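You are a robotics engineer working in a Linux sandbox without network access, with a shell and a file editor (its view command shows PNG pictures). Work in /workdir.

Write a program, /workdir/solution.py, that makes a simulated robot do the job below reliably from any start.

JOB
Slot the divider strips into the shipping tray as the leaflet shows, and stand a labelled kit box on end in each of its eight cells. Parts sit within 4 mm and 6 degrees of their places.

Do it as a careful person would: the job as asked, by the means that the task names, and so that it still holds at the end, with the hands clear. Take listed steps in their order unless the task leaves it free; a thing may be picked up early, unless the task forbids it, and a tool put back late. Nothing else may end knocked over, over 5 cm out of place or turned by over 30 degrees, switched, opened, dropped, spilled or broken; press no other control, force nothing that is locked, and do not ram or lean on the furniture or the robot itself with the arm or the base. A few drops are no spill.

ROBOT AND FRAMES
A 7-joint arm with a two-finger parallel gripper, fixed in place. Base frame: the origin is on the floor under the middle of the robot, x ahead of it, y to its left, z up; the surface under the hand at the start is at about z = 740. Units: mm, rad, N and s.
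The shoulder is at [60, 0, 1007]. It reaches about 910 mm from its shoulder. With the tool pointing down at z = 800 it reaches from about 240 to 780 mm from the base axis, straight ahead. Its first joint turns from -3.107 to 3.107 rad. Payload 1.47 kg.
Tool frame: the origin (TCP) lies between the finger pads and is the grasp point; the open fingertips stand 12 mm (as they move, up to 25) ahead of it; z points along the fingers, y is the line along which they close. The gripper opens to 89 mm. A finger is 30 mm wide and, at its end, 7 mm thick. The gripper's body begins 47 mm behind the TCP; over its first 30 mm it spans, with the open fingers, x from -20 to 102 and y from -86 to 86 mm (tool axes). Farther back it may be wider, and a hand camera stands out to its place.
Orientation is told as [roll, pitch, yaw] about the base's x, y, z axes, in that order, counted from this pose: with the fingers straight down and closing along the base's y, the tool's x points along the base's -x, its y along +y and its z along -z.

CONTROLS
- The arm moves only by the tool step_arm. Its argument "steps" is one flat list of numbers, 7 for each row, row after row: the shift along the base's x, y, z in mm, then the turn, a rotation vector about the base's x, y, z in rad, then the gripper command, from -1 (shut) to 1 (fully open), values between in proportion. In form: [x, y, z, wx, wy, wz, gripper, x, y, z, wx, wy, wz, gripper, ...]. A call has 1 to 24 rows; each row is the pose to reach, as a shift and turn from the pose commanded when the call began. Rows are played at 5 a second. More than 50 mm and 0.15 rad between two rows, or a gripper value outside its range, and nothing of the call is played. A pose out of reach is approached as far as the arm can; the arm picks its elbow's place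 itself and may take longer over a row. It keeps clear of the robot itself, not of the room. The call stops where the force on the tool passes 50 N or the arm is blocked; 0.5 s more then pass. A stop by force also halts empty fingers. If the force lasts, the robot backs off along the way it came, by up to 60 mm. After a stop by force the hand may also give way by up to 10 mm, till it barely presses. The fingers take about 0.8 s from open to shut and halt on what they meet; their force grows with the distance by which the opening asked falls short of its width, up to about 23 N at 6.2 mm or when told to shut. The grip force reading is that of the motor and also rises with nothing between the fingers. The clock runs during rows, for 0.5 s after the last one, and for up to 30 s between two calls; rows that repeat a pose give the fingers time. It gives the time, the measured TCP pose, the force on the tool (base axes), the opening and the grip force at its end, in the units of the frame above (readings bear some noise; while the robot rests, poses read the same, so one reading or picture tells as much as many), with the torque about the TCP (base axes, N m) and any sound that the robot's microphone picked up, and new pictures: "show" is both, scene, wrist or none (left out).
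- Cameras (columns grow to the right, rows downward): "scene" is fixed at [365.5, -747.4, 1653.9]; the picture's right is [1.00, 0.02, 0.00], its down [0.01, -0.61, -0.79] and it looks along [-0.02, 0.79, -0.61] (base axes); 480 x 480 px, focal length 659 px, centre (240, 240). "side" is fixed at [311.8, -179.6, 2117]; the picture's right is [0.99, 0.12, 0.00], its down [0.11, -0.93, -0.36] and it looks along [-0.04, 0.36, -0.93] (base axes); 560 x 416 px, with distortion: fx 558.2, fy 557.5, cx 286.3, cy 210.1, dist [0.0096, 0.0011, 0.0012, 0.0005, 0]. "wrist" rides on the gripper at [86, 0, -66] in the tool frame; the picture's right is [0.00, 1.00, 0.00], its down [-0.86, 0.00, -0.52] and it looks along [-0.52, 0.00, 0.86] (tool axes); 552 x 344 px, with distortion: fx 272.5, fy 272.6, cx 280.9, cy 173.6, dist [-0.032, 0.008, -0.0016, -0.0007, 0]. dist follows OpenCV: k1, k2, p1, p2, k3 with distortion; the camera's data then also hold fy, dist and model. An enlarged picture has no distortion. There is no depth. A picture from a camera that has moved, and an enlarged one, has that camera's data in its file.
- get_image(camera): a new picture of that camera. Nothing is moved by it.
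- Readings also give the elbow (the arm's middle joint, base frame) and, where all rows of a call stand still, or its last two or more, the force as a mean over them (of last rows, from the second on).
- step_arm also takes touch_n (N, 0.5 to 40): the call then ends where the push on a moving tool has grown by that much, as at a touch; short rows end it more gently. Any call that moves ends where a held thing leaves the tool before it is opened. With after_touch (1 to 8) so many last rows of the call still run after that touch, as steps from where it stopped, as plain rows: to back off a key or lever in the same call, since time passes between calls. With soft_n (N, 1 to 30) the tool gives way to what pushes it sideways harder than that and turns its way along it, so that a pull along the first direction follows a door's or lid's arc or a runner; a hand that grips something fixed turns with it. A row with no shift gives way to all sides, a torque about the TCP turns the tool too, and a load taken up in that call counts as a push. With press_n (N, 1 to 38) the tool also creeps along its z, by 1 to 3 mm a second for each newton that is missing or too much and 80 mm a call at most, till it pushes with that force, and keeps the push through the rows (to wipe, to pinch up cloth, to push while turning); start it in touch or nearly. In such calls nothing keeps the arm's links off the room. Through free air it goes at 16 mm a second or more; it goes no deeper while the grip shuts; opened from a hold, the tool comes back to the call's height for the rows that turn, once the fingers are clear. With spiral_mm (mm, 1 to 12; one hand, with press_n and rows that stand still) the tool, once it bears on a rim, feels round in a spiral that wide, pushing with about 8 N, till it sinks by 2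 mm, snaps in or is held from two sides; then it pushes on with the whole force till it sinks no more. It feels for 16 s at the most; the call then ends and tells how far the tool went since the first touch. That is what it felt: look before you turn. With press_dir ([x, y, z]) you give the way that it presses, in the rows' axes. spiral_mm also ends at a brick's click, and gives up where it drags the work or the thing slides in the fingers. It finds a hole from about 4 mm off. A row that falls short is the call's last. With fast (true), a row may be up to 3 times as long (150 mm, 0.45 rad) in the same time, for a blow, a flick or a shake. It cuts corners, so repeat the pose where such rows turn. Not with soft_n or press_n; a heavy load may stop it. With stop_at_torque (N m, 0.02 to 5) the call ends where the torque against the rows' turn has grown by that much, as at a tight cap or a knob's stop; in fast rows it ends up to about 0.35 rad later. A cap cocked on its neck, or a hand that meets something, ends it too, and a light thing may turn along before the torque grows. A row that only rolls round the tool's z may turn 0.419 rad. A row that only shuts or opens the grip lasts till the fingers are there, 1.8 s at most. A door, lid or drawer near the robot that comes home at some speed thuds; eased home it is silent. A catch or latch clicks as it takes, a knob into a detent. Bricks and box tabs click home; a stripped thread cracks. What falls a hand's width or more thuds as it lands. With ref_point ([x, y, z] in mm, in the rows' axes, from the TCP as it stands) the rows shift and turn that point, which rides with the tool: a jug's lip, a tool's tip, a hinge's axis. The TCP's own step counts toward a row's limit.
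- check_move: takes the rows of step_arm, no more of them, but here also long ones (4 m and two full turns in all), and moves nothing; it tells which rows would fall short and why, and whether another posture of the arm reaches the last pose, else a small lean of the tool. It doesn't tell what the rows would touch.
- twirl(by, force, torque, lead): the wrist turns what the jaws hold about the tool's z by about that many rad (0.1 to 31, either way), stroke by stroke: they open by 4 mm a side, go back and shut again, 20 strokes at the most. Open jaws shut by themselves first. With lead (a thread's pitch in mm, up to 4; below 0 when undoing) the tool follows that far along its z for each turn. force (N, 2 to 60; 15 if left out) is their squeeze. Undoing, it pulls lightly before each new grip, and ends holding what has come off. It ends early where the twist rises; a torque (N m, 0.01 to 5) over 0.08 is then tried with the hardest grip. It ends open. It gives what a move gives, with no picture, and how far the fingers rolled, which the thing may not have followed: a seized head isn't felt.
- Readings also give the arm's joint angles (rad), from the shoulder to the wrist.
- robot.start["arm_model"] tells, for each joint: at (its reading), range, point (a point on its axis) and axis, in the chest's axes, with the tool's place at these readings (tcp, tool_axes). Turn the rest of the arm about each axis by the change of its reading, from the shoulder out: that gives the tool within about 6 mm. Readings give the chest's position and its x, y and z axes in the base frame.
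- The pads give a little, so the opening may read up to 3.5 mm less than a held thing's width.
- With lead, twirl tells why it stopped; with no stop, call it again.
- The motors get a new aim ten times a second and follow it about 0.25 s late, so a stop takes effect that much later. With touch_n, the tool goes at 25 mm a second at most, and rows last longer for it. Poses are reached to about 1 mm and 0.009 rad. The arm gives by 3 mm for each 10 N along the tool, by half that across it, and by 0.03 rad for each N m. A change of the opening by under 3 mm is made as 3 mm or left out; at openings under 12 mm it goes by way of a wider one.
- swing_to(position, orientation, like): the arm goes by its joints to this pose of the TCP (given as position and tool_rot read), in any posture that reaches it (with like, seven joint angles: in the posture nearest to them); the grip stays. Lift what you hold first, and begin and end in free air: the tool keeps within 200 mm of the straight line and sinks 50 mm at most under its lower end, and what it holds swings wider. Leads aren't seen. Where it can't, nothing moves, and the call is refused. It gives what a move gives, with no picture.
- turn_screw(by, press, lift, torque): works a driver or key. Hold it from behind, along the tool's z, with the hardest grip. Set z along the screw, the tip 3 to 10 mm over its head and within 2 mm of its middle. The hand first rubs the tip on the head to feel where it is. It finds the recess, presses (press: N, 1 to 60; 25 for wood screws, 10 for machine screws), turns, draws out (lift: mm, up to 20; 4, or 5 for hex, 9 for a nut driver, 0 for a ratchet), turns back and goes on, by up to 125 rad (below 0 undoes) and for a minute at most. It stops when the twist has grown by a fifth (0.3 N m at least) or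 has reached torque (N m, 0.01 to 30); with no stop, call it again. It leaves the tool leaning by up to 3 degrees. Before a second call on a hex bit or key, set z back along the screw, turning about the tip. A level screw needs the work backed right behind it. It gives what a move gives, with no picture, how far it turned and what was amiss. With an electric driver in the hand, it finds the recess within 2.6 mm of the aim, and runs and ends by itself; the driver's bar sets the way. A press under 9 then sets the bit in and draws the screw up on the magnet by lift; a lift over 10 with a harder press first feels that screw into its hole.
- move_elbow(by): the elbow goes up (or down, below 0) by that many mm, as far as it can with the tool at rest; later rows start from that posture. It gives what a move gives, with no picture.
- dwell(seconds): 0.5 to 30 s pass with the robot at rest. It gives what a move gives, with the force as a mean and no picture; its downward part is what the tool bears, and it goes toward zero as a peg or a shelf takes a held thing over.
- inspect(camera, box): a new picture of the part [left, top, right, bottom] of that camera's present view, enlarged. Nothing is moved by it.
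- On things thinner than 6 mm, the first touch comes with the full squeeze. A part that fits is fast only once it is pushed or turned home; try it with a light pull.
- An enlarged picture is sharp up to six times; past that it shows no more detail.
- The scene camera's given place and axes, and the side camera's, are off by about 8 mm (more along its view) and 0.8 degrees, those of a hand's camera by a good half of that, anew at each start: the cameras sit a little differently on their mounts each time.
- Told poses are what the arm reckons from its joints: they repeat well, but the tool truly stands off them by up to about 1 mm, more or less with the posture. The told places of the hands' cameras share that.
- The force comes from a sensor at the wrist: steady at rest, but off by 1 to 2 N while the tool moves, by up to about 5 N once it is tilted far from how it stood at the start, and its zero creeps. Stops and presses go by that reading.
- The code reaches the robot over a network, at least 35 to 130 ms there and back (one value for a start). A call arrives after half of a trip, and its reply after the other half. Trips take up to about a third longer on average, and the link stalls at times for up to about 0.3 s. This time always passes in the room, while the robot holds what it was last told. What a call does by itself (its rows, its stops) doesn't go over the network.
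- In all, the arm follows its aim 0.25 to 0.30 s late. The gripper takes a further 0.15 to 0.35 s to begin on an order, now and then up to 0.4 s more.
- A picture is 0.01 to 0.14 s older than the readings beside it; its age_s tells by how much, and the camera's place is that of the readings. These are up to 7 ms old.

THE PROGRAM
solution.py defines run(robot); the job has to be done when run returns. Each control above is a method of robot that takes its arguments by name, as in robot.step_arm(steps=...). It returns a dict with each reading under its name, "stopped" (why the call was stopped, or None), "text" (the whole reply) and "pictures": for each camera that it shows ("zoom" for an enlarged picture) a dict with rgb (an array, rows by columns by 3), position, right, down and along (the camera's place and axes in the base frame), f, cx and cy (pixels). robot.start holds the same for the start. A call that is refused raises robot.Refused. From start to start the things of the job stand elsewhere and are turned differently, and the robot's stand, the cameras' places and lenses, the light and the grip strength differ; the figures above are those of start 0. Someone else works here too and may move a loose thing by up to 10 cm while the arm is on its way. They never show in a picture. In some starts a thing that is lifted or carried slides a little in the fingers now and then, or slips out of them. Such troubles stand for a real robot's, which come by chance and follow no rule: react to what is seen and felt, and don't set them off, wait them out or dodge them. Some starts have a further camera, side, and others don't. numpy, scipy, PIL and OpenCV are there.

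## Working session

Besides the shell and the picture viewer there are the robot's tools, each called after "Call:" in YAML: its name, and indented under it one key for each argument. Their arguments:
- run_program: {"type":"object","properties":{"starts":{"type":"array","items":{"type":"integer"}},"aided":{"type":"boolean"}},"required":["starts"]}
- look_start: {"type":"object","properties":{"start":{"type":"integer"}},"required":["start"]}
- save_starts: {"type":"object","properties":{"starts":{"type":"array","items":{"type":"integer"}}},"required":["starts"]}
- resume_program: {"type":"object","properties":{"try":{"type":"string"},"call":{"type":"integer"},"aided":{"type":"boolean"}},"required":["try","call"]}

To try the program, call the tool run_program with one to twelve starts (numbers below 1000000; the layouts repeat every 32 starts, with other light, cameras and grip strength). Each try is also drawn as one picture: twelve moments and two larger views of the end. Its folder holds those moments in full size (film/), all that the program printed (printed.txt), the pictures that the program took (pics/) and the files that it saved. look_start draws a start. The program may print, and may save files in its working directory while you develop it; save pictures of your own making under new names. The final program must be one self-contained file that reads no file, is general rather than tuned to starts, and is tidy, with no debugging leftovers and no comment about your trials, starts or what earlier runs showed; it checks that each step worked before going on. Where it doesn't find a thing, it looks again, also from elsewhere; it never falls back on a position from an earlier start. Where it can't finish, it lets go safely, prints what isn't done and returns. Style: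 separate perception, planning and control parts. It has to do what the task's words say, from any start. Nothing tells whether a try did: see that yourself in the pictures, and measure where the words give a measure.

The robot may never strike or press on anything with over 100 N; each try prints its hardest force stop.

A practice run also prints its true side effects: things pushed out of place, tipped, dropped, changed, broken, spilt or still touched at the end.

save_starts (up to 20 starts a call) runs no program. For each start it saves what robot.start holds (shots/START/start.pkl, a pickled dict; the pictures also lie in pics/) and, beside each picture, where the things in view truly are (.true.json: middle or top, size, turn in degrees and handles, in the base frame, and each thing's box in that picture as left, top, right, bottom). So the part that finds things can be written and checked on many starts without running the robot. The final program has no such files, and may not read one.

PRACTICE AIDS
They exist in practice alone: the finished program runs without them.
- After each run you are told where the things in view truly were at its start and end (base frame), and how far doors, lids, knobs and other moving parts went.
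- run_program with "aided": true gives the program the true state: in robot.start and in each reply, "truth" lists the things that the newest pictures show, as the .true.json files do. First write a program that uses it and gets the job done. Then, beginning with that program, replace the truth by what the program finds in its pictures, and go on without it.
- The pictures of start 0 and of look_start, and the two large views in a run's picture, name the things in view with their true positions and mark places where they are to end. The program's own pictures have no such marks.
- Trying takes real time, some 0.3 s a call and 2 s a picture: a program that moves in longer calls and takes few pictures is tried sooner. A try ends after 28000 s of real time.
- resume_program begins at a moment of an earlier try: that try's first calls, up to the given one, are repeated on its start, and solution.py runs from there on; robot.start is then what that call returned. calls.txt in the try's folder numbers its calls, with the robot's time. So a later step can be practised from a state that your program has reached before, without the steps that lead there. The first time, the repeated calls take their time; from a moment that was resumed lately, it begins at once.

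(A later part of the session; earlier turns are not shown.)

View /workdir/viz/m_wrist0.png

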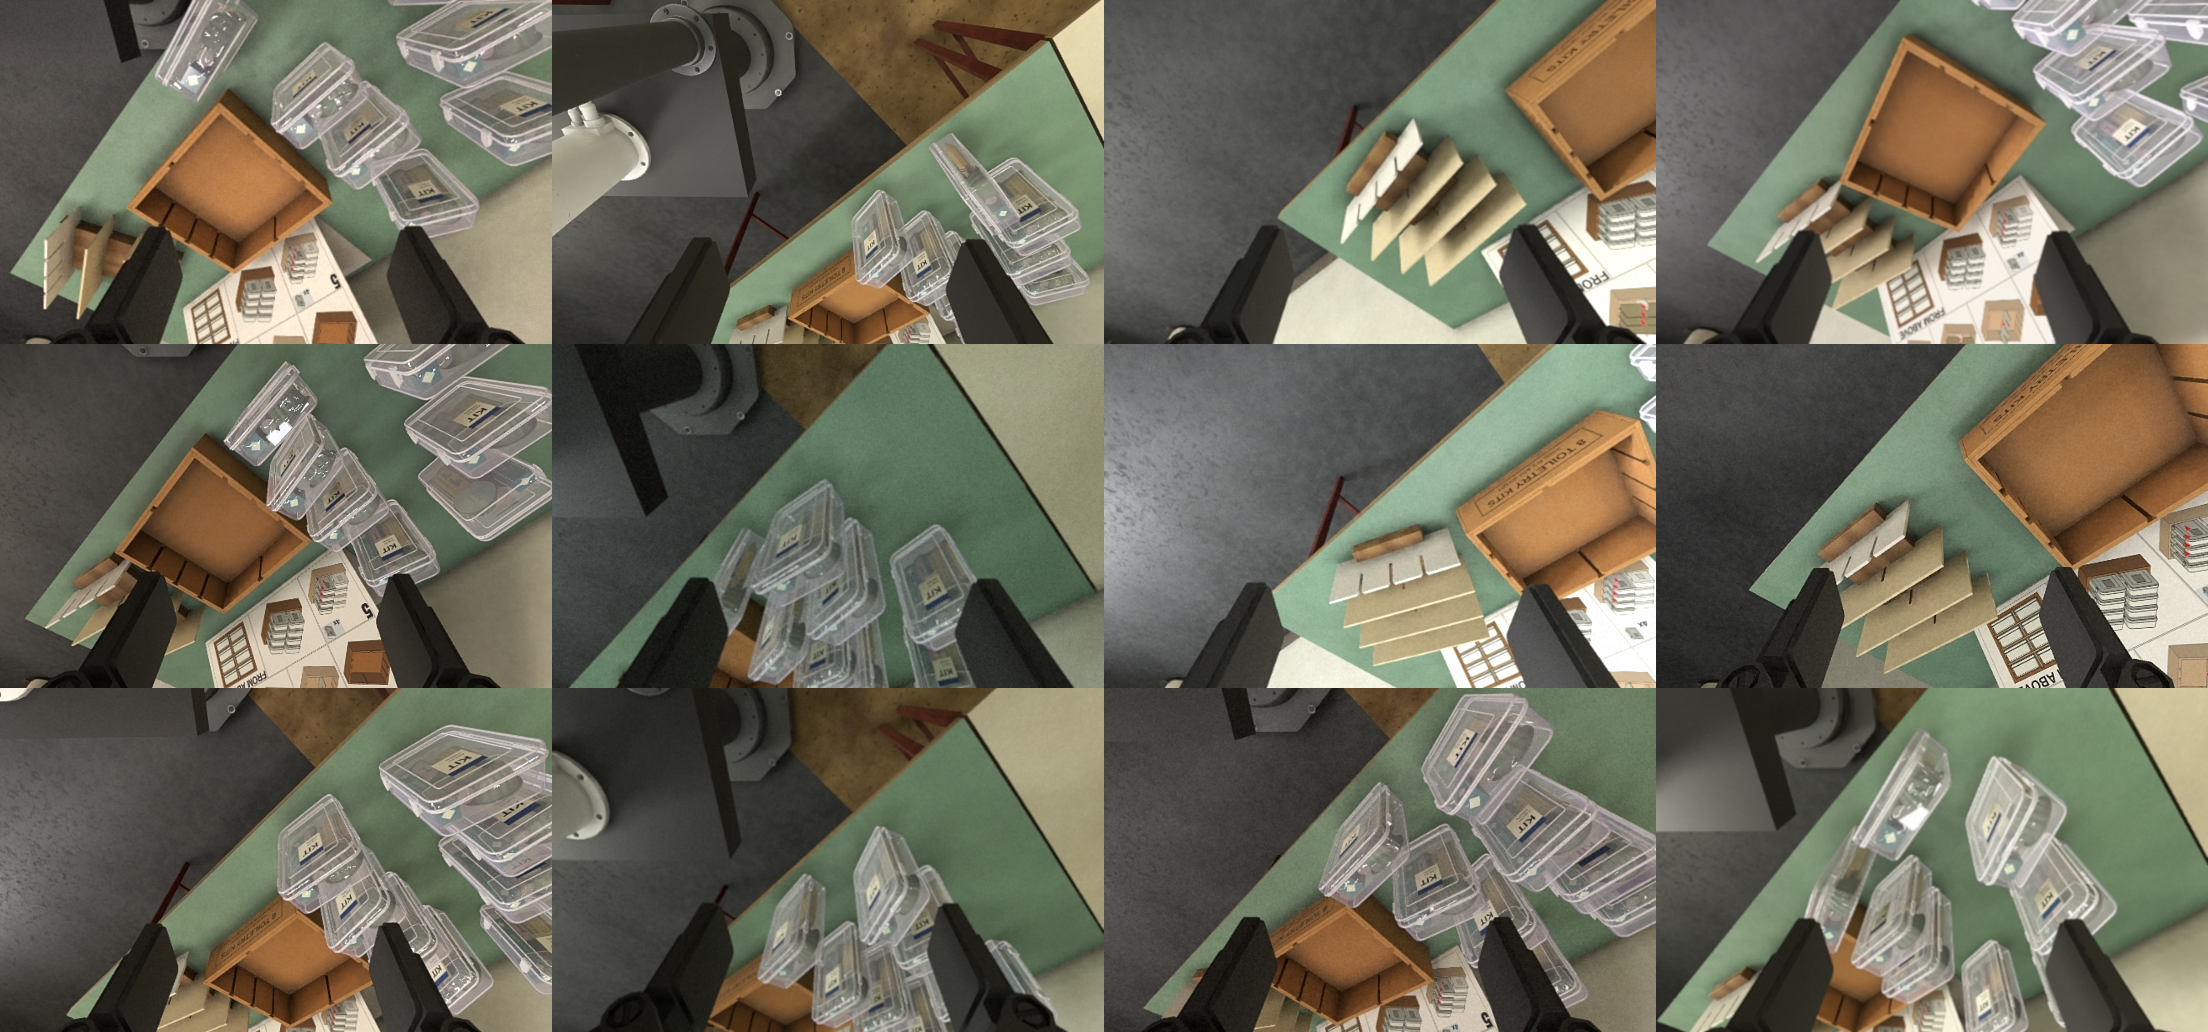

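View /workdir/viz/m_side0.png

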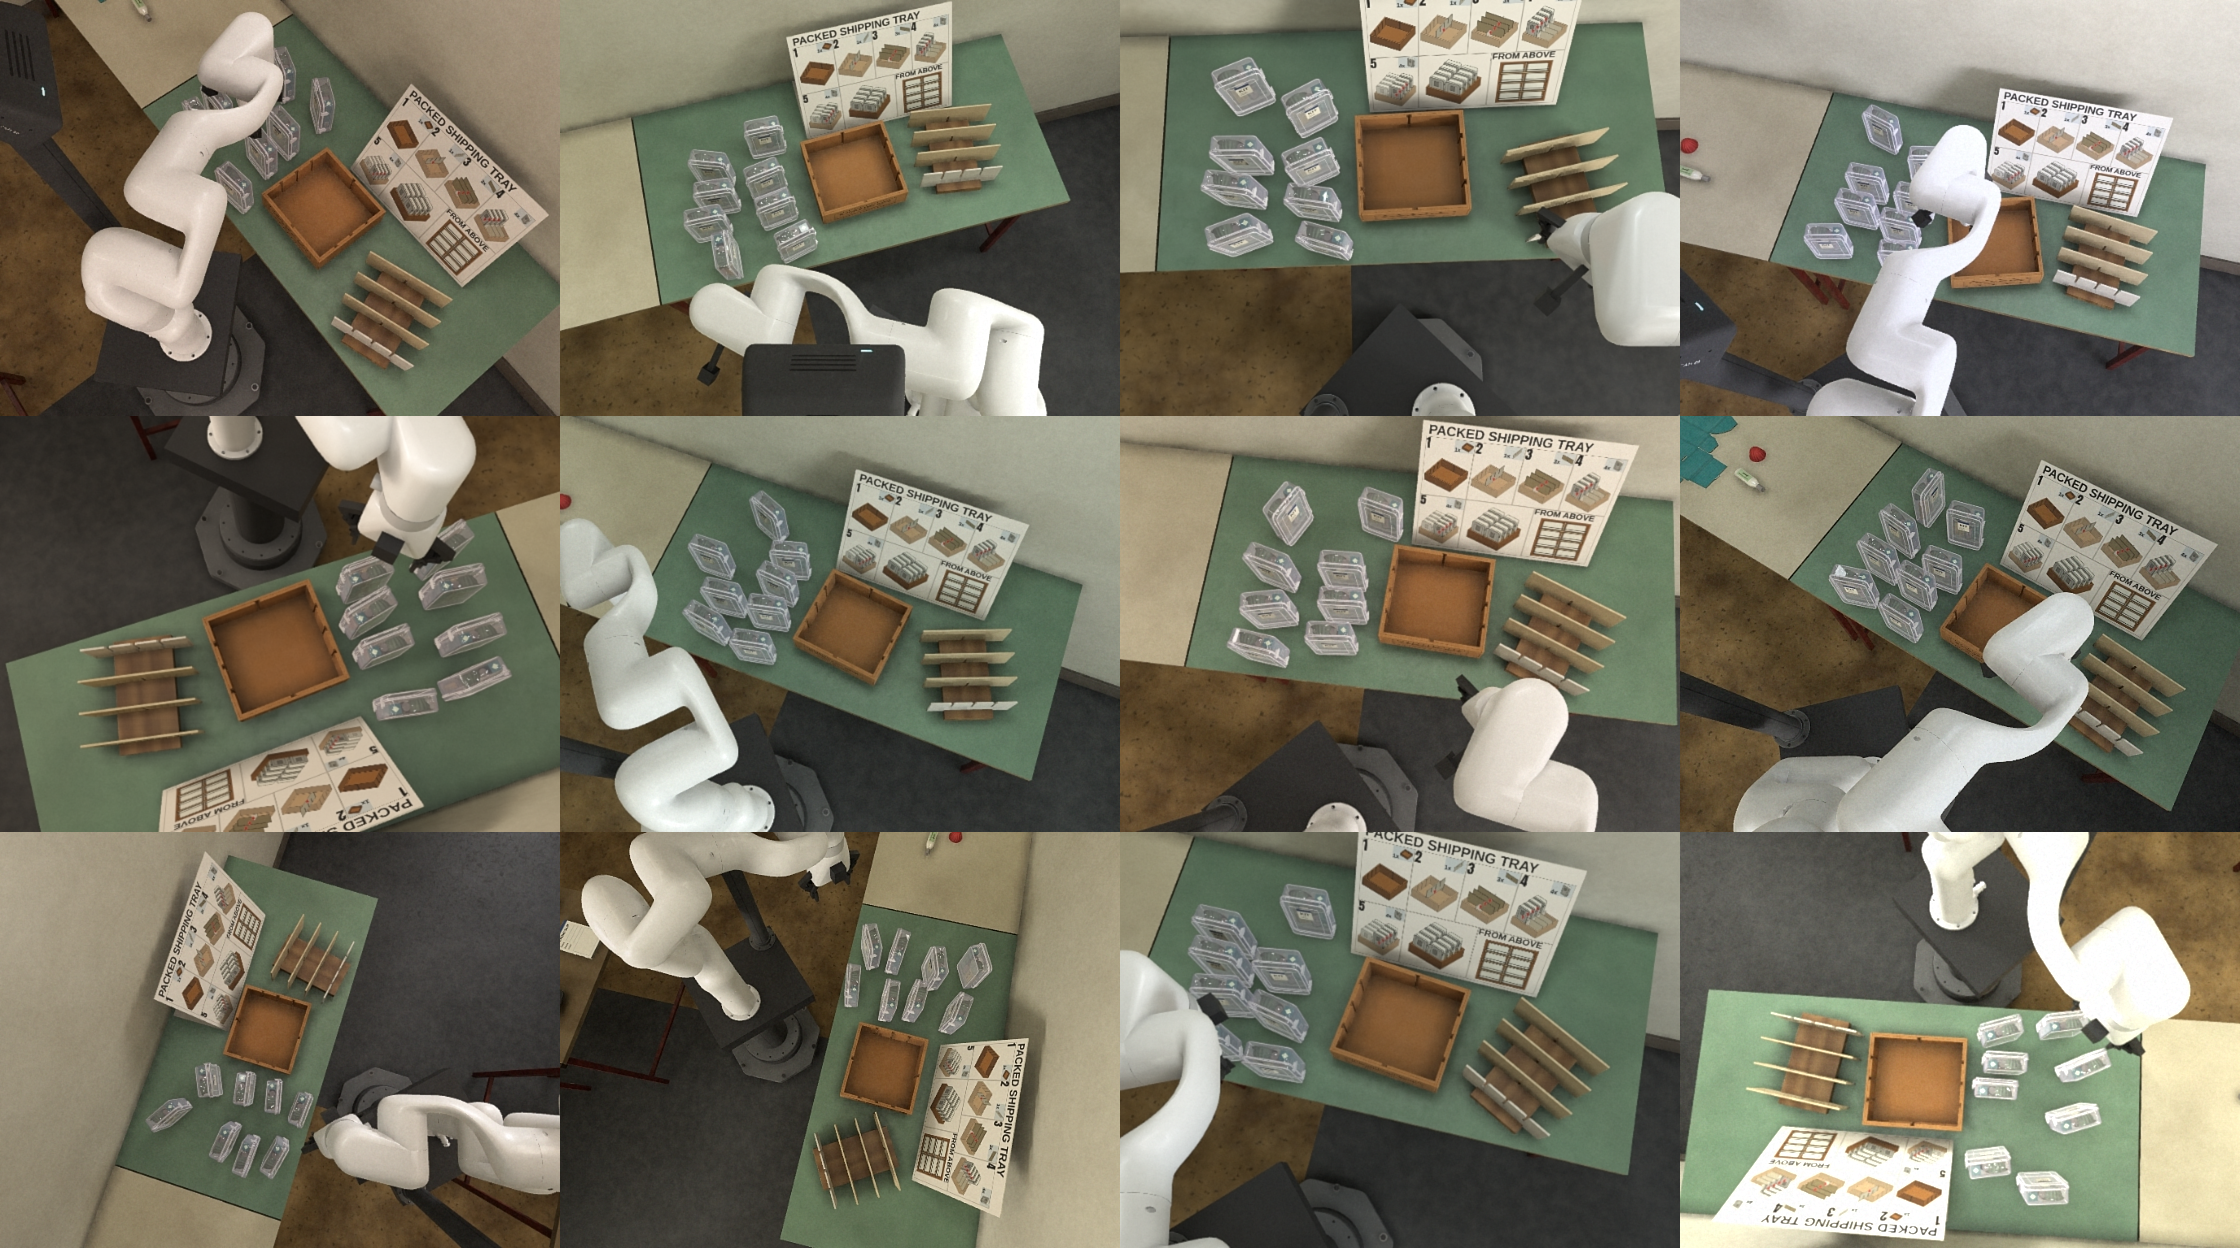

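```bash
cd /workdir && cat > solution.py <<'EOF'
import numpy as np, pickle, time
from scipy.spatial.transform import Rotation as Rot
R0=np.diag([-1.,1.,-1.])
class Arm:
    def __init__(s,robot):
        s.r=robot; s.last=robot.start
        s.p=np.array(robot.start['position'],float); s.R=Rot.from_euler('xyz',robot.start['tool_rot']); s.g=1.
    def go(s,p,R,g=None,**kw):
        if g is not None: s.g=g
        p=np.array(p,float)
        d=p-s.p; w=(R*s.R.inv()).as_rotvec()
        n=int(max(1,np.ceil(np.linalg.norm(d)/45),np.ceil(np.linalg.norm(w)/0.14)))
        rows=[]
        for i in range(1,n+1): rows+= list(d*i/n)+list(w*i/n)+[s.g]
        s.last=s.r.step_arm(steps=[float(x) for x in rows],**kw)
        s.p=p; s.R=R
        print(s.last['text'])
        return s.last
def proj(pic,P):
    d=np.array(P,float)-pic['position']
    z=d@pic['along']
    return np.stack([pic['cx']+pic['f']*(d@pic['right'])/z, pic['cy']+pic['f']*(d@pic['down'])/z],-1)
def run(robot):
    print([a for a in dir(robot) if not a.startswith('_')])
    a=Arm(robot)
    def zoom(cam,box):
        r=robot.inspect(camera=cam,box=[int(x) for x in box])
        print(r['text']); print({k:(v if k!='rgb' else v.shape) for k,v in r['pictures']['zoom'].items()})
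        return r
    zoom('side',[220,0,400,140])
    zoom('side',[225,25,320,95])
    zoom('side',[305,10,400,80])
    zoom('side',[230,70,325,140])
    zoom('side',[305,55,400,125])
    Y=lambda d,pitch=0: Rot.from_euler('z',d,degrees=True)*Rot.from_euler('y',pitch,degrees=True)
    a.go([400,395,1050],Y(47),show='both')
    zoom('wrist',[0,0,552,344])
    zoom('wrist',[180,80,380,280])
    a.go([380,375,1080],Y(47,31),show='wrist')
    zoom('wrist',[180,80,380,280])
    a.go([530,160,950],Y(37),show='wrist')
    zoom('wrist',[140,40,420,320])
    a.go([200,470,1000],Y(50),show='wrist')
    zoom('wrist',[180,20,380,220])
    a.go([130,380,960],Y(50),show='wrist')
    zoom('wrist',[180,80,380,280])
    zoom('scene',[140,60,340,260])
EOF
```

```text
(no output)
```

Call:
run_program:
  starts: [1]
  aided: true

```text
start 1: the program ran to its end; ended at 13 s after 17 calls; force stops 0; side effects: none; picture: runs/002_start1/film.png
truly, at the start (base frame, mm): shipping tray middle [438.0, 432.0, 775.0], turned -43.0 degrees; white divider strip middle [562.0, 180.0, 789.0], turned -53.0 degrees; beige divider strip middle [610.0, 216.0, 789.0], turned -53.0 degrees; beige divider strip middle [658.0, 252.0, 789.0], turned -53.0 degrees; beige divider strip middle [706.0, 288.0, 789.0], turned -53.0 degrees; labelled kit box middle [190.0, 453.0, 815.0], turned -32.0 degrees; labelled kit box middle [237.0, 540.0, 815.0], turned -37.0 degrees; labelled kit box middle [290.0, 606.0, 815.0], turned -35.0 degrees; labelled kit box middle [390.0, 672.0, 815.0], turned -47.0 degrees; labelled kit box middle [74.0, 579.0, 815.0], turned 43.0 degrees; labelled kit box middle [119.0, 665.0, 815.0], turned -47.0 degrees; labelled kit box middle [188.0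, 685.0, 815.0], turned -50.0 degrees; labelled kit box middle [246.0, 739.0, 815.0], turned -66.0 degrees
truly, at the end (base frame, mm): shipping tray middle [438.0, 432.0, 775.0], turned -43.0 degrees; white divider strip middle [562.0, 180.0, 789.0], turned -53.0 degrees; beige divider strip middle [610.0, 216.0, 789.0], turned -53.0 degrees; beige divider strip middle [658.0, 252.0, 789.0], turned -53.0 degrees; beige divider strip middle [706.0, 288.0, 789.0], turned -53.0 degrees; labelled kit box middle [190.0, 453.0, 815.0], turned -32.0 degrees; labelled kit box middle [237.0, 540.0, 815.0], turned -37.0 degrees; labelled kit box middle [290.0, 606.0, 815.0], turned -35.0 degrees; labelled kit box middle [390.0, 672.0, 815.0], turned -47.0 degrees; labelled kit box middle [74.0, 579.0, 815.0], turned 43.0 degrees; labelled kit box middle [119.0, 665.0, 815.0], turned -47.0 degrees; labelled kit box middle [188.0, 685.0, 815.0], turned -50.0 degrees; labelled kit box middle [246.0, 739.0, 815.0], turned -66.0 degrees
 0.103, 'rgb': (347, 552, 3)}
t: 8.0
position: [529.4, 160.9, 950.2]
tool_rot: [0.0, 0.004, 0.646]
contact_force: [0.2, 0.5, 0.2]
ft_torque: [-0.08, 0.03, -0.01]
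opening: 88.7
gripper_force: 0.1
joint angles: [-0.93, 0.511, 1.457, 1.936, -0.55, 1.204, -3.058]
elbow: [190.9, -88.1, 1259.9]
joints allow a turn about the tool's z of: [6.283, -0.349]
chest position: [-0.3, -0.1, 1007.1]
chest axes: [[1.0, 0.0, 0.0], [0.0, 1.0, 0.0], [0.0, 0.0, 1.0]]
1.22 times; it has an f, cx and cy of its own
{'position': array([ 461.2,  109.4, 1016.7]), 'right': array([-6.028e-01,  7.979e-01, -3.000e-04]), 'down': array([0.684 , 0.517 , 0.5147]), 'along': array([ 0.4108,  0.31  , -0.8575]), 'f': 332.2, 'cx': 276.8, 'cy': 164.5, 'age_s': 0.081, 'rgb': (347, 552, 3)}
t: 11.6
position: [200.2, 469.8, 999.8]
tool_rot: [-0.002, 0.004, 0.873]
contact_force: [0.2, 0.4, 0.2]
ft_torque: [-0.06, 0.03, 0.0]
opening: 88.7
gripper_force: 0.1
joint angles: [-0.016, 0.244, 1.408, 1.878, -0.255, 1.237, -2.541]
elbow: [139.9, 51.0, 1289.1]
joints allow a turn about the tool's z of: [5.76, -1.047]
chest position: [-0.3, -0.1, 1007.1]
chest axes: [[1.0, 0.0, 0.0], [0.0, 1.0, 0.0], [0.0, 0.0, 1.0]]
1.72 times; it has an f, cx and cy of its own
{'position': array([ 145. ,  404.5, 1066.7]), 'right': array([-0.766 ,  0.6428, -0.0011]), 'down': array([0.5508, 0.6572, 0.5146]), 'along': array([ 0.3315,  0.3936, -0.8574]), 'f': 468.0, 'cx': 277.2, 'cy': 266.3, 'age_s': 0.096, 'rgb': (347, 552, 3)}
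t: 13.0
position: [130.3, 379.9, 960.3]
tool_rot: [0.0, -0.003, 0.872]
contact_force: [-0.2, 0.0, -0.2]
ft_torque: [0.0, -0.03, 0.0]
opening: 88.7
gripper_force: 0.0
joint angles: [-0.651, 0.515, 2.168, 2.321, -0.461, 1.168, -2.241]
elbow: [180.2, -37.1, 1277.0]
joints allow a turn about the tool's z of: [5.585, -1.222]
chest position: [-0.3, -0.1, 1007.1]
chest axes: [[1.0, 0.0, 0.0], [0.0, 1.0, 0.0], [0.0, 0.0, 1.0]]
1.72 times; it has an f, cx and cy of its own
{'position': array([  75.4,  314.1, 1026.4]), 'right': array([-0.7662,  0.6425, -0.0009]), 'down': array([0.5488, 0.6552, 0.5192]), 'along': array([ 0.3342,  0.3974, -0.8547]), 'f': 468.2, 'cx': 277.3, 'cy': 161.7, 'age_s': 0.09, 'rgb': (347, 552, 3)}
2.40 times; it has an f, cx and cy of its own
{'position': array([ 620. , -134.1, 1681. ]), 'right': array([0.8826, 0.4701, 0.    ]), 'down': array([ 0.3835, -0.72  , -0.5783]), 'along': array([-0.2719,  0.5104, -0.8158]), 'f': 1193.3, 'cx': 240.0, 'cy': 432.0, 'age_s': 0.081, 'rgb': (480, 480, 3)}
```

```bash
cd /workdir && ls runs/002_start1 runs/002_start1/pics; cat runs/002_start1/calls.txt | cut -c1-200; head -c 5000 runs/002_start1/printed.txt; cat > mont.py <<'EOF'
import sys
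from PIL import Image
def mont(files,out,cols=2,scale=1):
    ims=[Image.open(f).convert('RGB') if isinstance(f,str) else Image.fromarray(f) for f in files]
    if scale!=1: ims=[i.resize((int(i.width*scale),int(i.height*scale)),Image.BICUBIC) for i in ims]
    w=max(i.width for i in ims);h=max(i.height for i in ims)
    rows=(len(ims)+cols-1)//cols
    m=Image.new('RGB',(w*cols,h*rows))
    for k,i in enumerate(ims): m.paste(i,((k%cols)*w,(k//cols)*h))
    m.save(out)
if __name__=='__main__':
    mont(sys.argv[4:],sys.argv[1],int(sys.argv[2]),float(sys.argv[3]))
EOF
```

```text
runs/002_start1:
calls.txt
film
film.png
pics
printed.txt
solution.py

runs/002_start1/pics:
000_scene.json
000_scene.png
000_side.json
000_side.png
000_wrist.json
000_wrist.png
001_zoom.json
001_zoom.png
002_zoom.json
002_zoom.png
003_zoom.json
003_zoom.png
004_zoom.json
004_zoom.png
005_zoom.json
005_zoom.png
006_scene.json
006_scene.png
006_wrist.json
006_wrist.png
007_zoom.json
007_zoom.png
008_zoom.json
008_zoom.png
009_wrist.json
009_wrist.png
010_zoom.json
010_zoom.png
011_wrist.json
011_wrist.png
012_zoom.json
012_zoom.png
013_wrist.json
013_wrist.png
015_zoom.json
015_zoom.png
016_wrist.json
016_wrist.png
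017_zoom.json
017_zoom.png
018_zoom.json
018_zoom.png
1 0.1 s inspect
2 0.1 s inspect
3 0.2 s inspect
4 0.3 s inspect
5 0.3 s inspect
6 3.6 s step_arm
7 3.7 s inspect
8 3.8 s inspect
9 5.2 s step_arm
10 5.2 s inspect
11 8.0 s step_arm
12 8.1 s inspect
13 11.6 s step_arm
14 11.7 s inspect
15 13.0 s step_arm
16 13.1 s inspect
17 13.2 s inspect
['Refused', 'start']
2.95 times; it has an f, cx and cy of its own
{'position': array([ -66.8,  163.9, 2144.1]), 'right': array([ 0.5013, -0.8653,  0.    ]), 'down': array([-0.8188, -0.4744, -0.3231]), 'along': array([ 0.2796,  0.162 , -0.9464]), 'f': 1647.1, 'cx': 210.1, 'cy': 620.8, 'age_s': 0.108, 'rgb': (414, 560, 3)}
5.89 times; it has an f, cx and cy of its own
{'position': array([ -66.8,  163.9, 2144.1]), 'right': array([ 0.5013, -0.8653,  0.    ]), 'down': array([-0.8188, -0.4744, -0.3231]), 'along': array([ 0.2796,  0.162 , -0.9464]), 'f': 3287.6, 'cx': 361.3, 'cy': 1092.2, 'age_s': 0.101, 'rgb': (414, 560, 3)}
5.90 times; it has an f, cx and cy of its own
{'position': array([ -66.8,  163.9, 2144.1]), 'right': array([ 0.5013, -0.8653,  0.    ]), 'down': array([-0.8188, -0.4744, -0.3231]), 'along': array([ 0.2796,  0.162 , -0.9464]), 'f': 3293.2, 'cx': -110.4, 'cy': 1181.9, 'age_s': 0.094, 'rgb': (414, 560, 3)}
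5.89 times; it has an f, cx and cy of its own
{'position': array([ -66.8,  163.9, 2144.1]), 'right': array([ 0.5013, -0.8653,  0.    ]), 'down': array([-0.8188, -0.4744, -0.3231]), 'along': array([ 0.2796,  0.162 , -0.9464]), 'f': 3290.4, 'cx': 331.8, 'cy': 827.3, 'age_s': 0.087, 'rgb': (414, 560, 3)}
5.90 times; it has an f, cx and cy of its own
{'position': array([ -66.8,  163.9, 2144.1]), 'right': array([ 0.5013, -0.8653,  0.    ]), 'down': array([-0.8188, -0.4744, -0.3231]), 'along': array([ 0.2796,  0.162 , -0.9464]), 'f': 3293.2, 'cx': -110.4, 'cy': 916.3, 'age_s': 0.081, 'rgb': (414, 560, 3)}
t: 3.6
position: [400.0, 395.2, 1050.5]
tool_rot: [-0.002, 0.0, 0.822]
contact_force: [-0.3, -0.1, 0.1]
ft_torque: [0.01, -0.04, 0.0]
opening: 88.7
gripper_force: 0.1
joint angles: [0.487, 0.157, 0.412, 1.625, -0.066, 1.374, -3.054]
elbow: [133.0, 61.9, 1288.9]
joints allow a turn about the tool's z of: [6.109, 0.0]
chest position: [-0.3, -0.1, 1007.1]
chest axes: [[1.0, -0.0001, 0.0], [0.0001, 1.0, 0.0], [0.0, 0.0, 1.0]]
0.97 times; it has an f, cx and cy of its own
{'position': array([ 341.6,  332.2, 1116.7]), 'right': array([-0.7313,  0.6821, -0.0022]), 'down': array([0.5831, 0.6269, 0.5168]), 'along': array([ 0.3538,  0.3767, -0.8562]), 'f': 263.8, 'cx': 280.2, 'cy': 173.8, 'age_s': 0.105, 'rgb': (347, 552, 3)}
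1.72 times; it has an f, cx and cy of its own
{'position': array([ 341.9,  332.1, 1116.5]), 'right': array([-0.7313,  0.6822, -0.0018]), 'down': array([0.5835, 0.6268, 0.5163]), 'along': array([ 0.3533,  0.3764, -0.8564]), 'f': 468.2, 'cx': 277.3, 'cy': 161.7, 'age_s': 0.098, 'rgb': (347, 552, 3)}
t: 5.2
position: [380.6, 375.1, 1080.5]
tool_rot: [-0.002, 0.536, 0.817]
contact_force: [0.5, 0.1, 0.6]
ft_torque: [-0.02, 0.05, 0.0]
opening: 88.7
gripper_force: 0.0
joint angles: [0.693, 0.73, 0.393, 0.686, -0.18, 2.29, -2.981]
elbow: [225.3, 162.9, 1193.2]
joints allow a turn about the tool's z of: [6.283, -0.175]
chest position: [-0.3, -0.1, 1007.1]
chest axes: [[1.0, 0.0, 0.0], [0.0, 1.0, 0.0], [0.0, 0.0, 1.0]]
1.72 times; it has an f, cx and cy of its own
{'position': array([ 353.2,  346.4, 1181.2]), 'right': array([-0.7306,  0.6828, -0.0016]), 'down': array([0.6828, 0.7306, 0.0062]), 'along': array([ 0.0054,  0.0034, -1.    ]), 'f': 468.2, 'cx': 277.3, 'cy': 161.7, 'age_s': 0.103, 'rgb': (347, 552, 3)}
t: 8.0
position: [529.4, 160.9, 950.2]
tool_rot: [0.0, 0.004, 0.646]
contact_force: [0.2, 0.5, 0.2]
ft_torque: [-0.08, 0.03, -0.01]
opening: 88.7
gripper_force: 0.1
joint angles: [-0.93, 0.511, 1.457, 1.936, -0.55, 1.204, -3.058]
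elbow: [190.9, -88.1, 1259.9]
joints allow a turn about the tool's z of: [6.283, -0.349]
chest position: [-0.3, -0.1, 1007.1]
chest axes: [[1.0, 0.0, 0.0], [0.0, 1.0, 0.0], [0.0, 0.0, 1.0]]
1.22 times; it has an f, cx and cy of its own
{'position': array([ 461.2,  109.4, 1016.7]), 'right': array([-6.028e-01,  7.979e-01, -3.000e-04]), 'down': array([0.684 , 0.517 , 0.5147]), 'along': array([ 0.4108,  0.31  , -0.8575]), 'f': 332.2, 'cx': 276.8, 'cy': 164.5, 'age_s': 0.081, 'rgb': (347, 552, 3)}
t: 11.6
position: [200.2, 469.8, 999.8]
tool_rot: [-0.002, 0.004, 0.873]
contact_force: [0.2, 0.4, 0.2]
ft_torque: [-0.06, 0.03, 0.0]
opening: 88.7
gripper_force: 0.1
joint angles: [-0.016, 0.244, 1.408, 1.878, -0.255, 1.237, -2.541]
elbow: [139.9, 51.0, 1289.1]
joints allow a turn about the tool's z of: [5.76, -1.047]
chest position: [-0.3, -0.1, 1007.1]
chest axes: [[1.0, 0.0, 0.0], [0.0, 1.0, 0.0], [0.0, 0.0, 1.0]]
1.72 times; it has an f, cx and cy of its own
{'position': array([ 145. ,  404.5, 1066.7]), 'right': array([-0.766 ,  0.6428, -0.0011]), 'down': array([0.5508, 0.6572, 0.5146]), 'along': array([ 0.3315,  0.3936, -0.8574]), 'f': 468.0, 'cx': 277.2, 'cy': 266.3, 'age_s': 0.096, 'rgb': (347, 552, 3)}
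t: 13.0
position: [130.3, 379.9, 960.3]
tool_rot: [0.0, -0.003, 0.872]
contact_force: [-0.2, 0.0, -0.2]
ft_torque: [0.0, -0.03, 0.0]
opening: 88.7
gripper_force: 0.0
joint angles: [-0.651, 0.515, 2.168, 2.321, -0.461, 1.168, -2.241]
elbow: [180.2, -37.1, 1277.0]
joint
```

```bash
cd /workdir && P=runs/002_start1/pics; python3 mont.py viz/a.png 2 1.5 $P/00{2,3,4,5}_zoom.png; python3 mont.py viz/b.png 3 1.2 $P/{007,008,010,012,015,017}_zoom.png $P/{009,013}_wrist.png $P/018_zoom.png
```

```text
(no output)
```

View /workdir/viz/a.png

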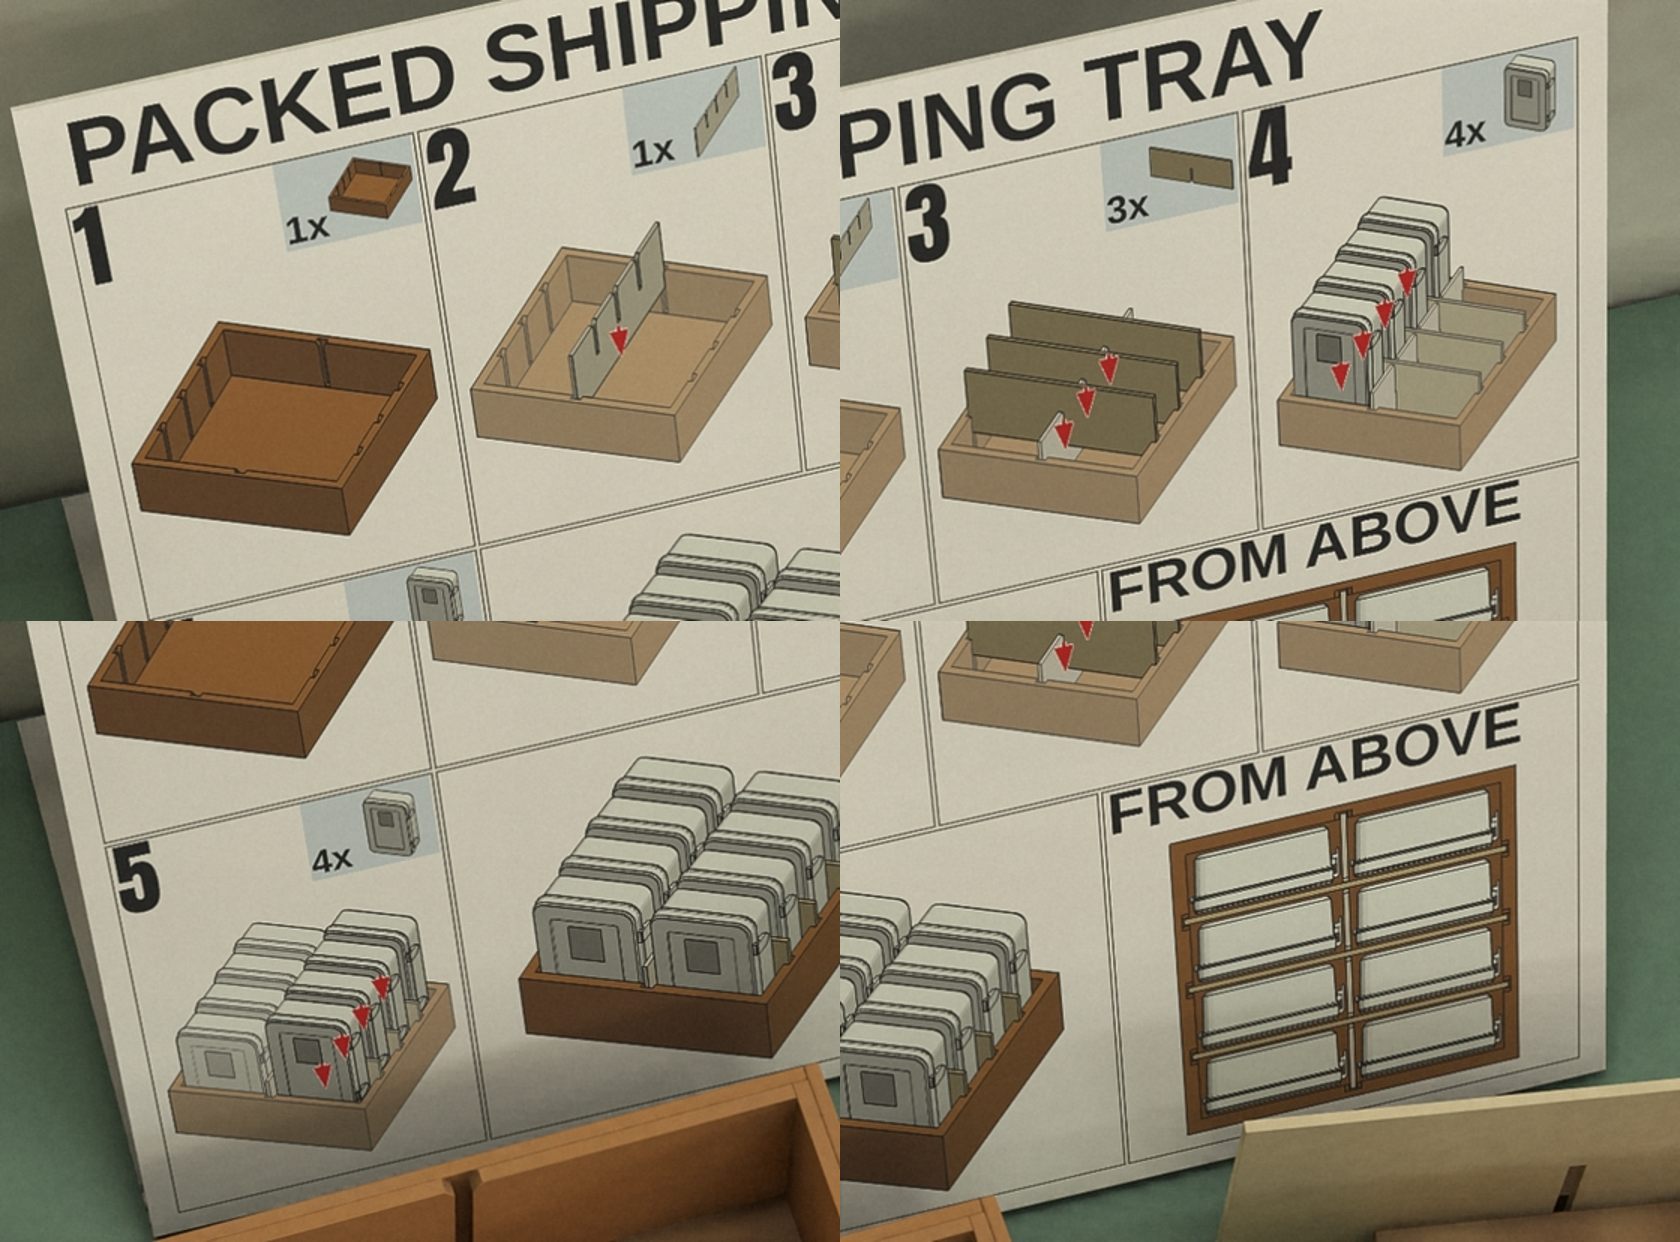

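View /workdir/viz/b.png

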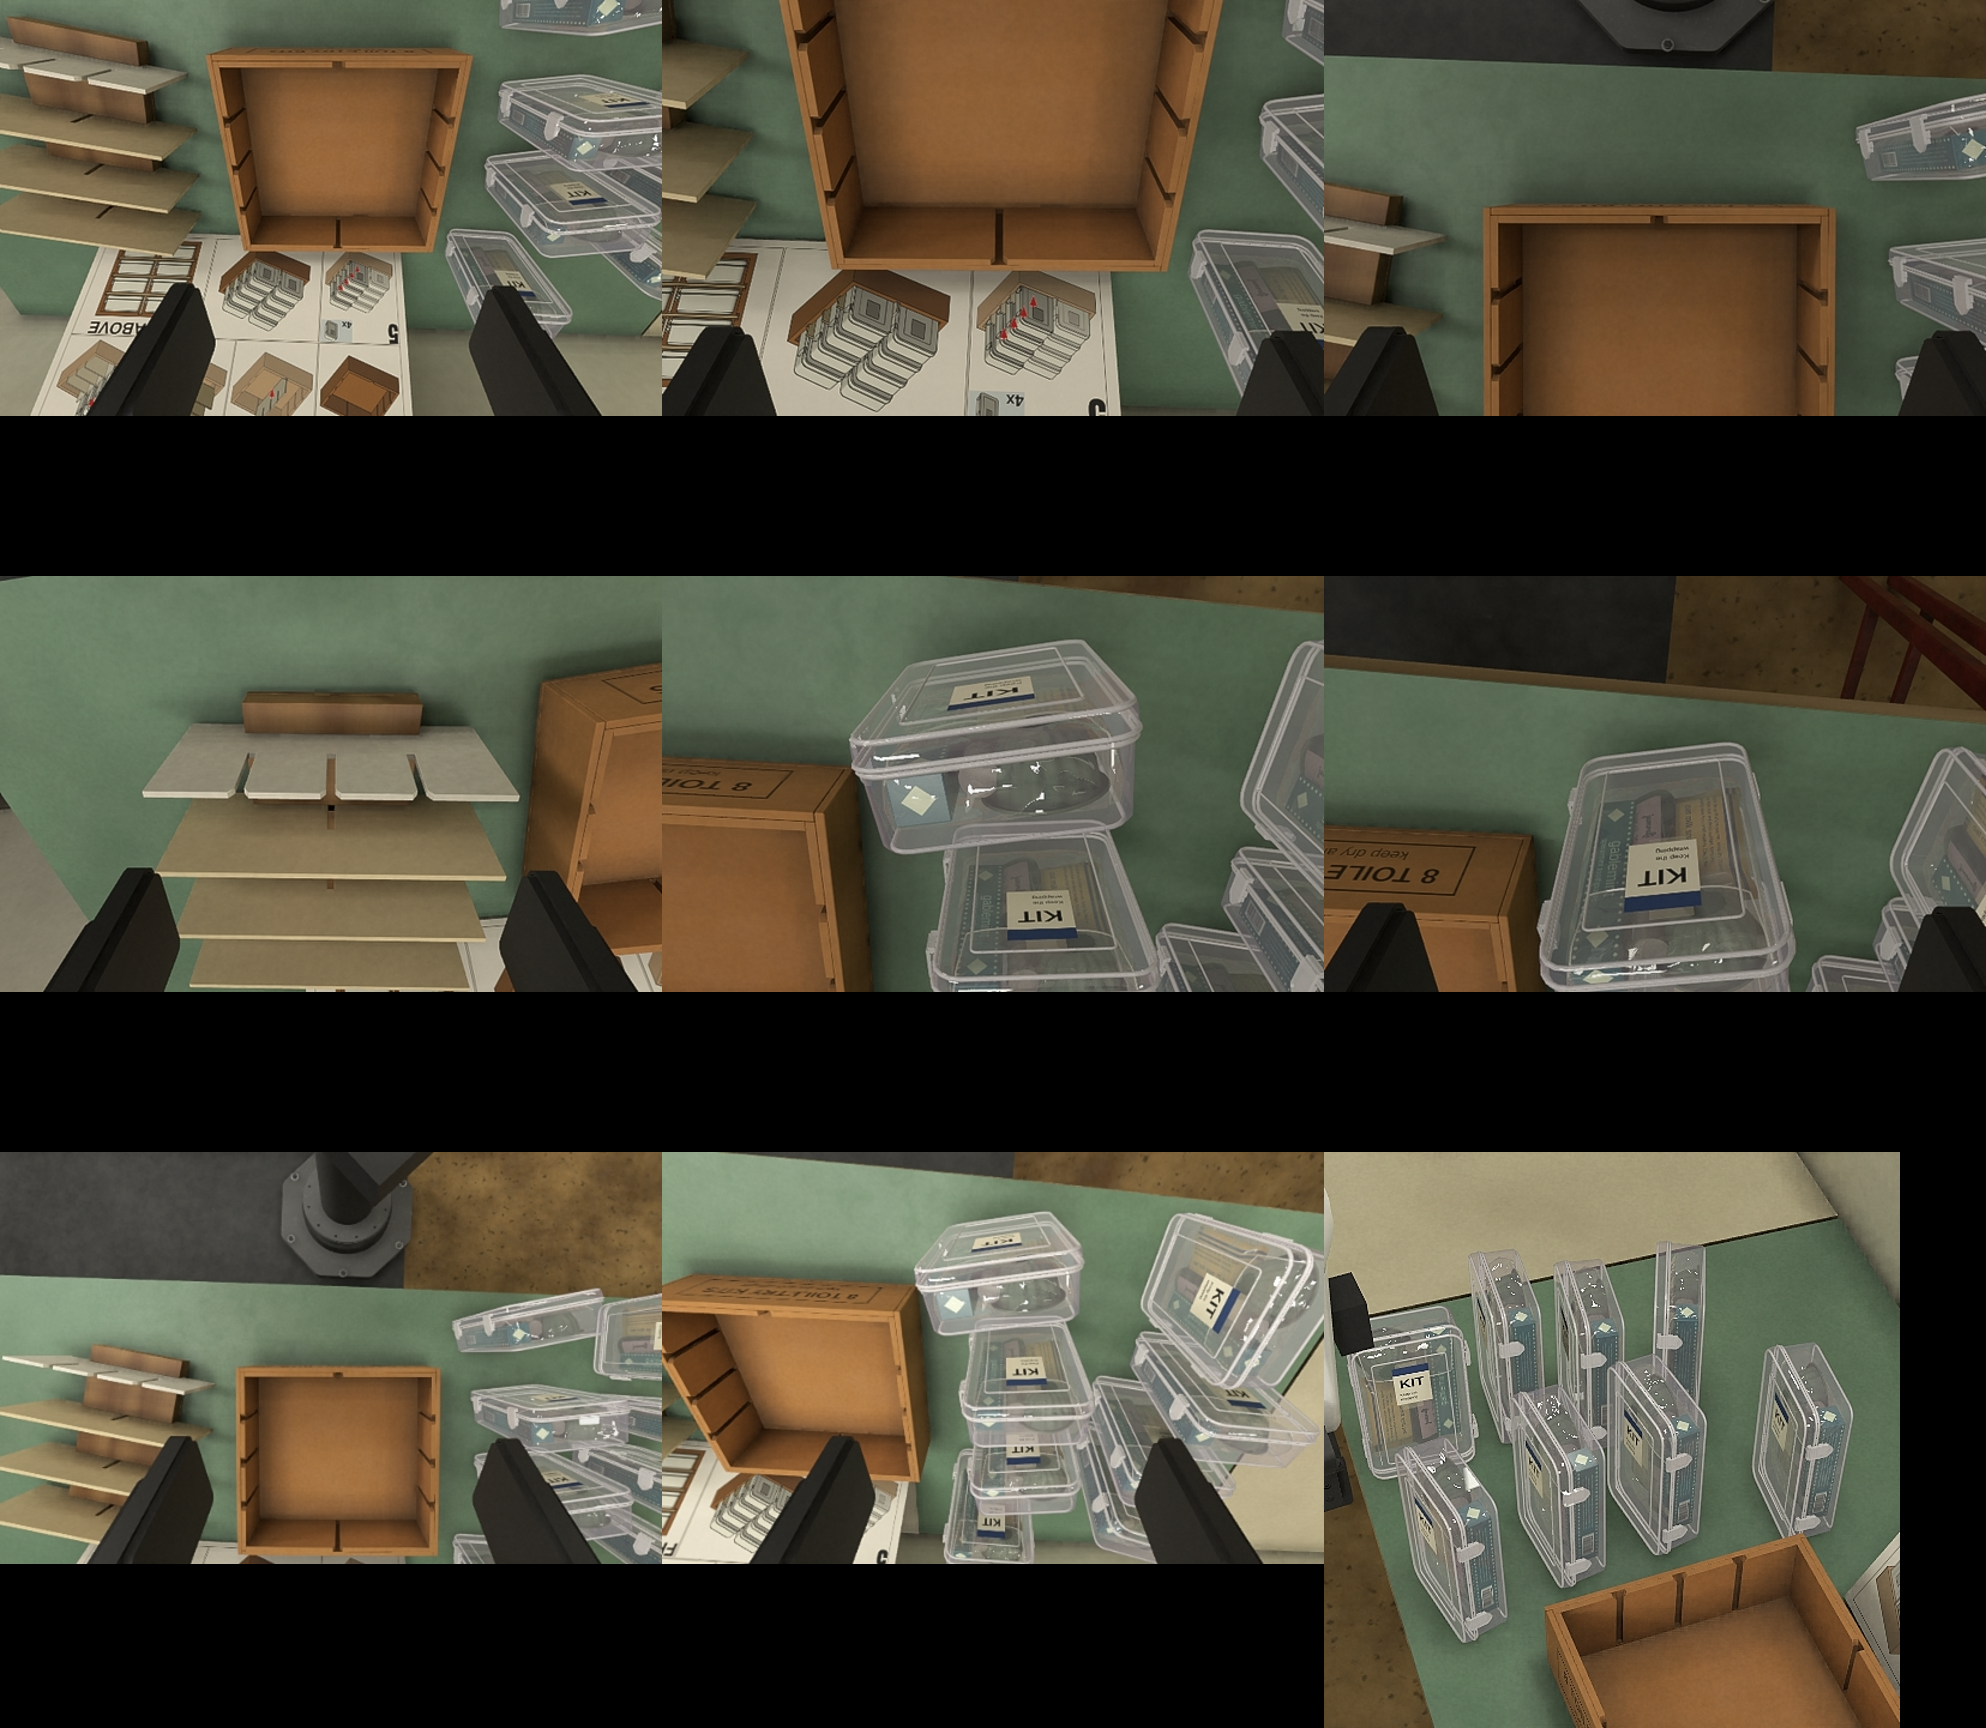

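```bash
mkdir -p /workdir/dev && cd /workdir && cat > dev/base0.py <<'EOF'
import numpy as np, pickle, time, cv2
from scipy.spatial.transform import Rotation as Rot
R0=np.diag([-1.,1.,-1.])
SH=np.array([60.,0,1007])
CAM_P=np.array([86.,0,-66.4])
def wrap(a): return (a+np.pi)%(2*np.pi)-np.pi
def down(psi):
    c,s=np.cos(psi),np.sin(psi)
    return np.array([[c,s,0],[s,-c,0],[0,0,-1.]])
def rot(v): return Rot.from_rotvec(v).as_matrix()
def split(R):
    z=R[:,2]; ax=np.cross([0,0,-1.],z); n=np.linalg.norm(ax)
    t=ax/n*np.arctan2(n,-z[2]) if n>1e-9 else np.zeros(3)
    x=rot(-t)@R[:,0]
    return t,np.arctan2(x[1],x[0])
def az(p): return np.arctan2(p[1]-SH[1],p[0]-SH[0])
class Arm:
    def __init__(s,robot):
        s.r=robot; s.last=robot.start; s.g=robot.start['opening']/44.5-1
        s.sync()
    def sync(s):
        s.p=np.array(s.last['position'],float); s.R=Rot.from_euler('xyz',s.last['tool_rot']).as_matrix()@R0
    def log(s,tag=''):
        l=s.last
        print(tag,'t',l['t'],l['position'],l['tool_rot'],'F',l['contact_force'],l['ft_torque'],'o',l['opening'],l['gripper_force'],l['stopped'],[ (k,l[k]) for k in l if 'sound' in k or 'hear' in k])
    def go(s,p,R=None,opening=None,step=45,turn=0.14,tag='',**kw):
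        if opening is not None: s.g=float(np.clip(opening/44.5-1,-1,1))
        if R is None: R=s.R
        p=np.array(p,float)
        t0,h0=split(s.R); t1,h1=split(R)
        h0=az(s.p)+wrap(h0-az(s.p)); h1=az(p)+wrap(h1-az(p))
        n=int(max(1,np.ceil(np.linalg.norm(p-s.p)/step),np.ceil((abs(h1-h0)+np.linalg.norm(t1-t0))/turn)))
        poses=[(s.p+(p-s.p)*u,rot(t0+(t1-t0)*u)@down(h0+(h1-h0)*u)) for u in np.arange(1,n+1)/n]
        while poses:
            chunk,poses=poses[:20],poses[20:]
            rows=[]
            for q,Q in chunk: rows+=list(q-s.p)+list(Rot.from_matrix(Q@s.R.T).as_rotvec())+[s.g]
            s.last=s.r.step_arm(steps=[float(x) for x in rows],**kw)
            s.p,s.R=chunk[-1]
            if s.last['stopped'] or np.linalg.norm(s.p-s.last['position'])>4:
                print(s.last['text']); s.sync(); break
        s.log(tag)
        return s.last
    def grip(s,opening,n=1,**kw):
        s.g=float(np.clip(opening/44.5-1,-1,1))
        s.last=s.r.step_arm(steps=[0,0,0,0,0,0,s.g]*n,**kw); s.log('grip')
        return s.last
def proj(pic,P):
    d=np.array(P,float)-pic['position']
    z=d@pic['along']
    return np.stack([pic['cx']+pic['f']*(d@pic['right'])/z, pic['cy']+pic['f']*(d@pic['down'])/z],-1)
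def wristcam(a):
    R=a.R
    return dict(position=a.p+R@CAM_P,right=R[:,1],down=R@[-.856,0,-.517],along=R@[-.517,0,.856],f=272.5,cx=280.9,cy=173.6)
def zoom_at(robot,name,cam,P,k,size):
    c=proj(cam,P); w,h=size[0]/k,size[1]/k
    l=np.clip(c[0]-w/2,0,size[0]-w); t=np.clip(c[1]-h/2,0,size[1]-h)
    return robot.inspect(camera=name,box=[int(l),int(t),int(l+w),int(t+h)])
def aim(a,P,psi,dist,pitch=0.):
    R=down(psi)@rot([0,pitch,0])
    al=R@np.array([-.517,0,.856])
    return np.array(P)-al*dist-R@CAM_P,R
EOF
cat > dev/collect1.py <<'EOF'
def run(robot):
    a=Arm(robot); T=robot.start['truth']
    print(T if not isinstance(T,list) else T[0])
    W=(552,344)
    tray=np.array([438,432,810.]); ty=np.radians(-43)
    ex=np.array([np.cos(ty),np.sin(ty),0]); ey=np.array([-np.sin(ty),np.cos(ty),0])
    for i,(psi,dist,pitch) in enumerate([(-43,290,0),(47,280,0.1),(137,290,0),(190,300,0.4),(90,330,0.5),(-100,300,0.2)]):
        p,R=aim(a,tray,np.radians(psi),dist,pitch)
        a.go(p-R[:,0]*35,R)
        robot.inspect(camera='wrist',box=[0,0,552,344])
        zoom_at(robot,'wrist',wristcam(a),tray,1.4,W)
        if i<3:
            for P in [tray+ex*110,tray-ex*110,tray+ey*103,tray-ey*103]:
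                zoom_at(robot,'wrist',wristcam(a),P,5,W)
    a.go([380,300,1000],down(np.radians(120)))
    for o in (89,42,0):
        a.grip(o)
        zoom_at(robot,'scene',robot.start['pictures']['scene'],a.p+[0,0,30],3,(480,480))
        robot.inspect(camera='wrist',box=[0,0,552,344])
    a.grip(89)
    ws=np.array([562,180,800.])
    for psi,dist,pitch in [(-53,270,0.1),(127,270,0.1),(-143,220,-0.3)]:
        p,R=aim(a,ws,np.radians(psi),dist,pitch)
        a.go([*p[:2],1020],R);a.go(p,R)
        zoom_at(robot,'wrist',wristcam(a),ws,1.3,W)
        zoom_at(robot,'wrist',wristcam(a),ws+[0,0,15],4,W)
        a.go([*p[:2],1020],R)
    b=np.array([190,453,860.])
    for psi,dist,pitch in [(-100,220,0.0),(-32,200,0),(-32,200,0.54),(58,200,0.3),(148,200,0),(148,200,.54),(235,200,0.0),(238,220,-0.4)]:
        p,R=aim(a,b,np.radians(psi),dist,pitch)
        a.go([*p[:2],1000],R);a.go(p,R)
        zoom_at(robot,'wrist',wristcam(a),b,1.7,W)
        a.go([*p[:2],1000],R)
EOF
cat dev/base0.py dev/collect1.py > solution.py
```

```text
(no output)
```

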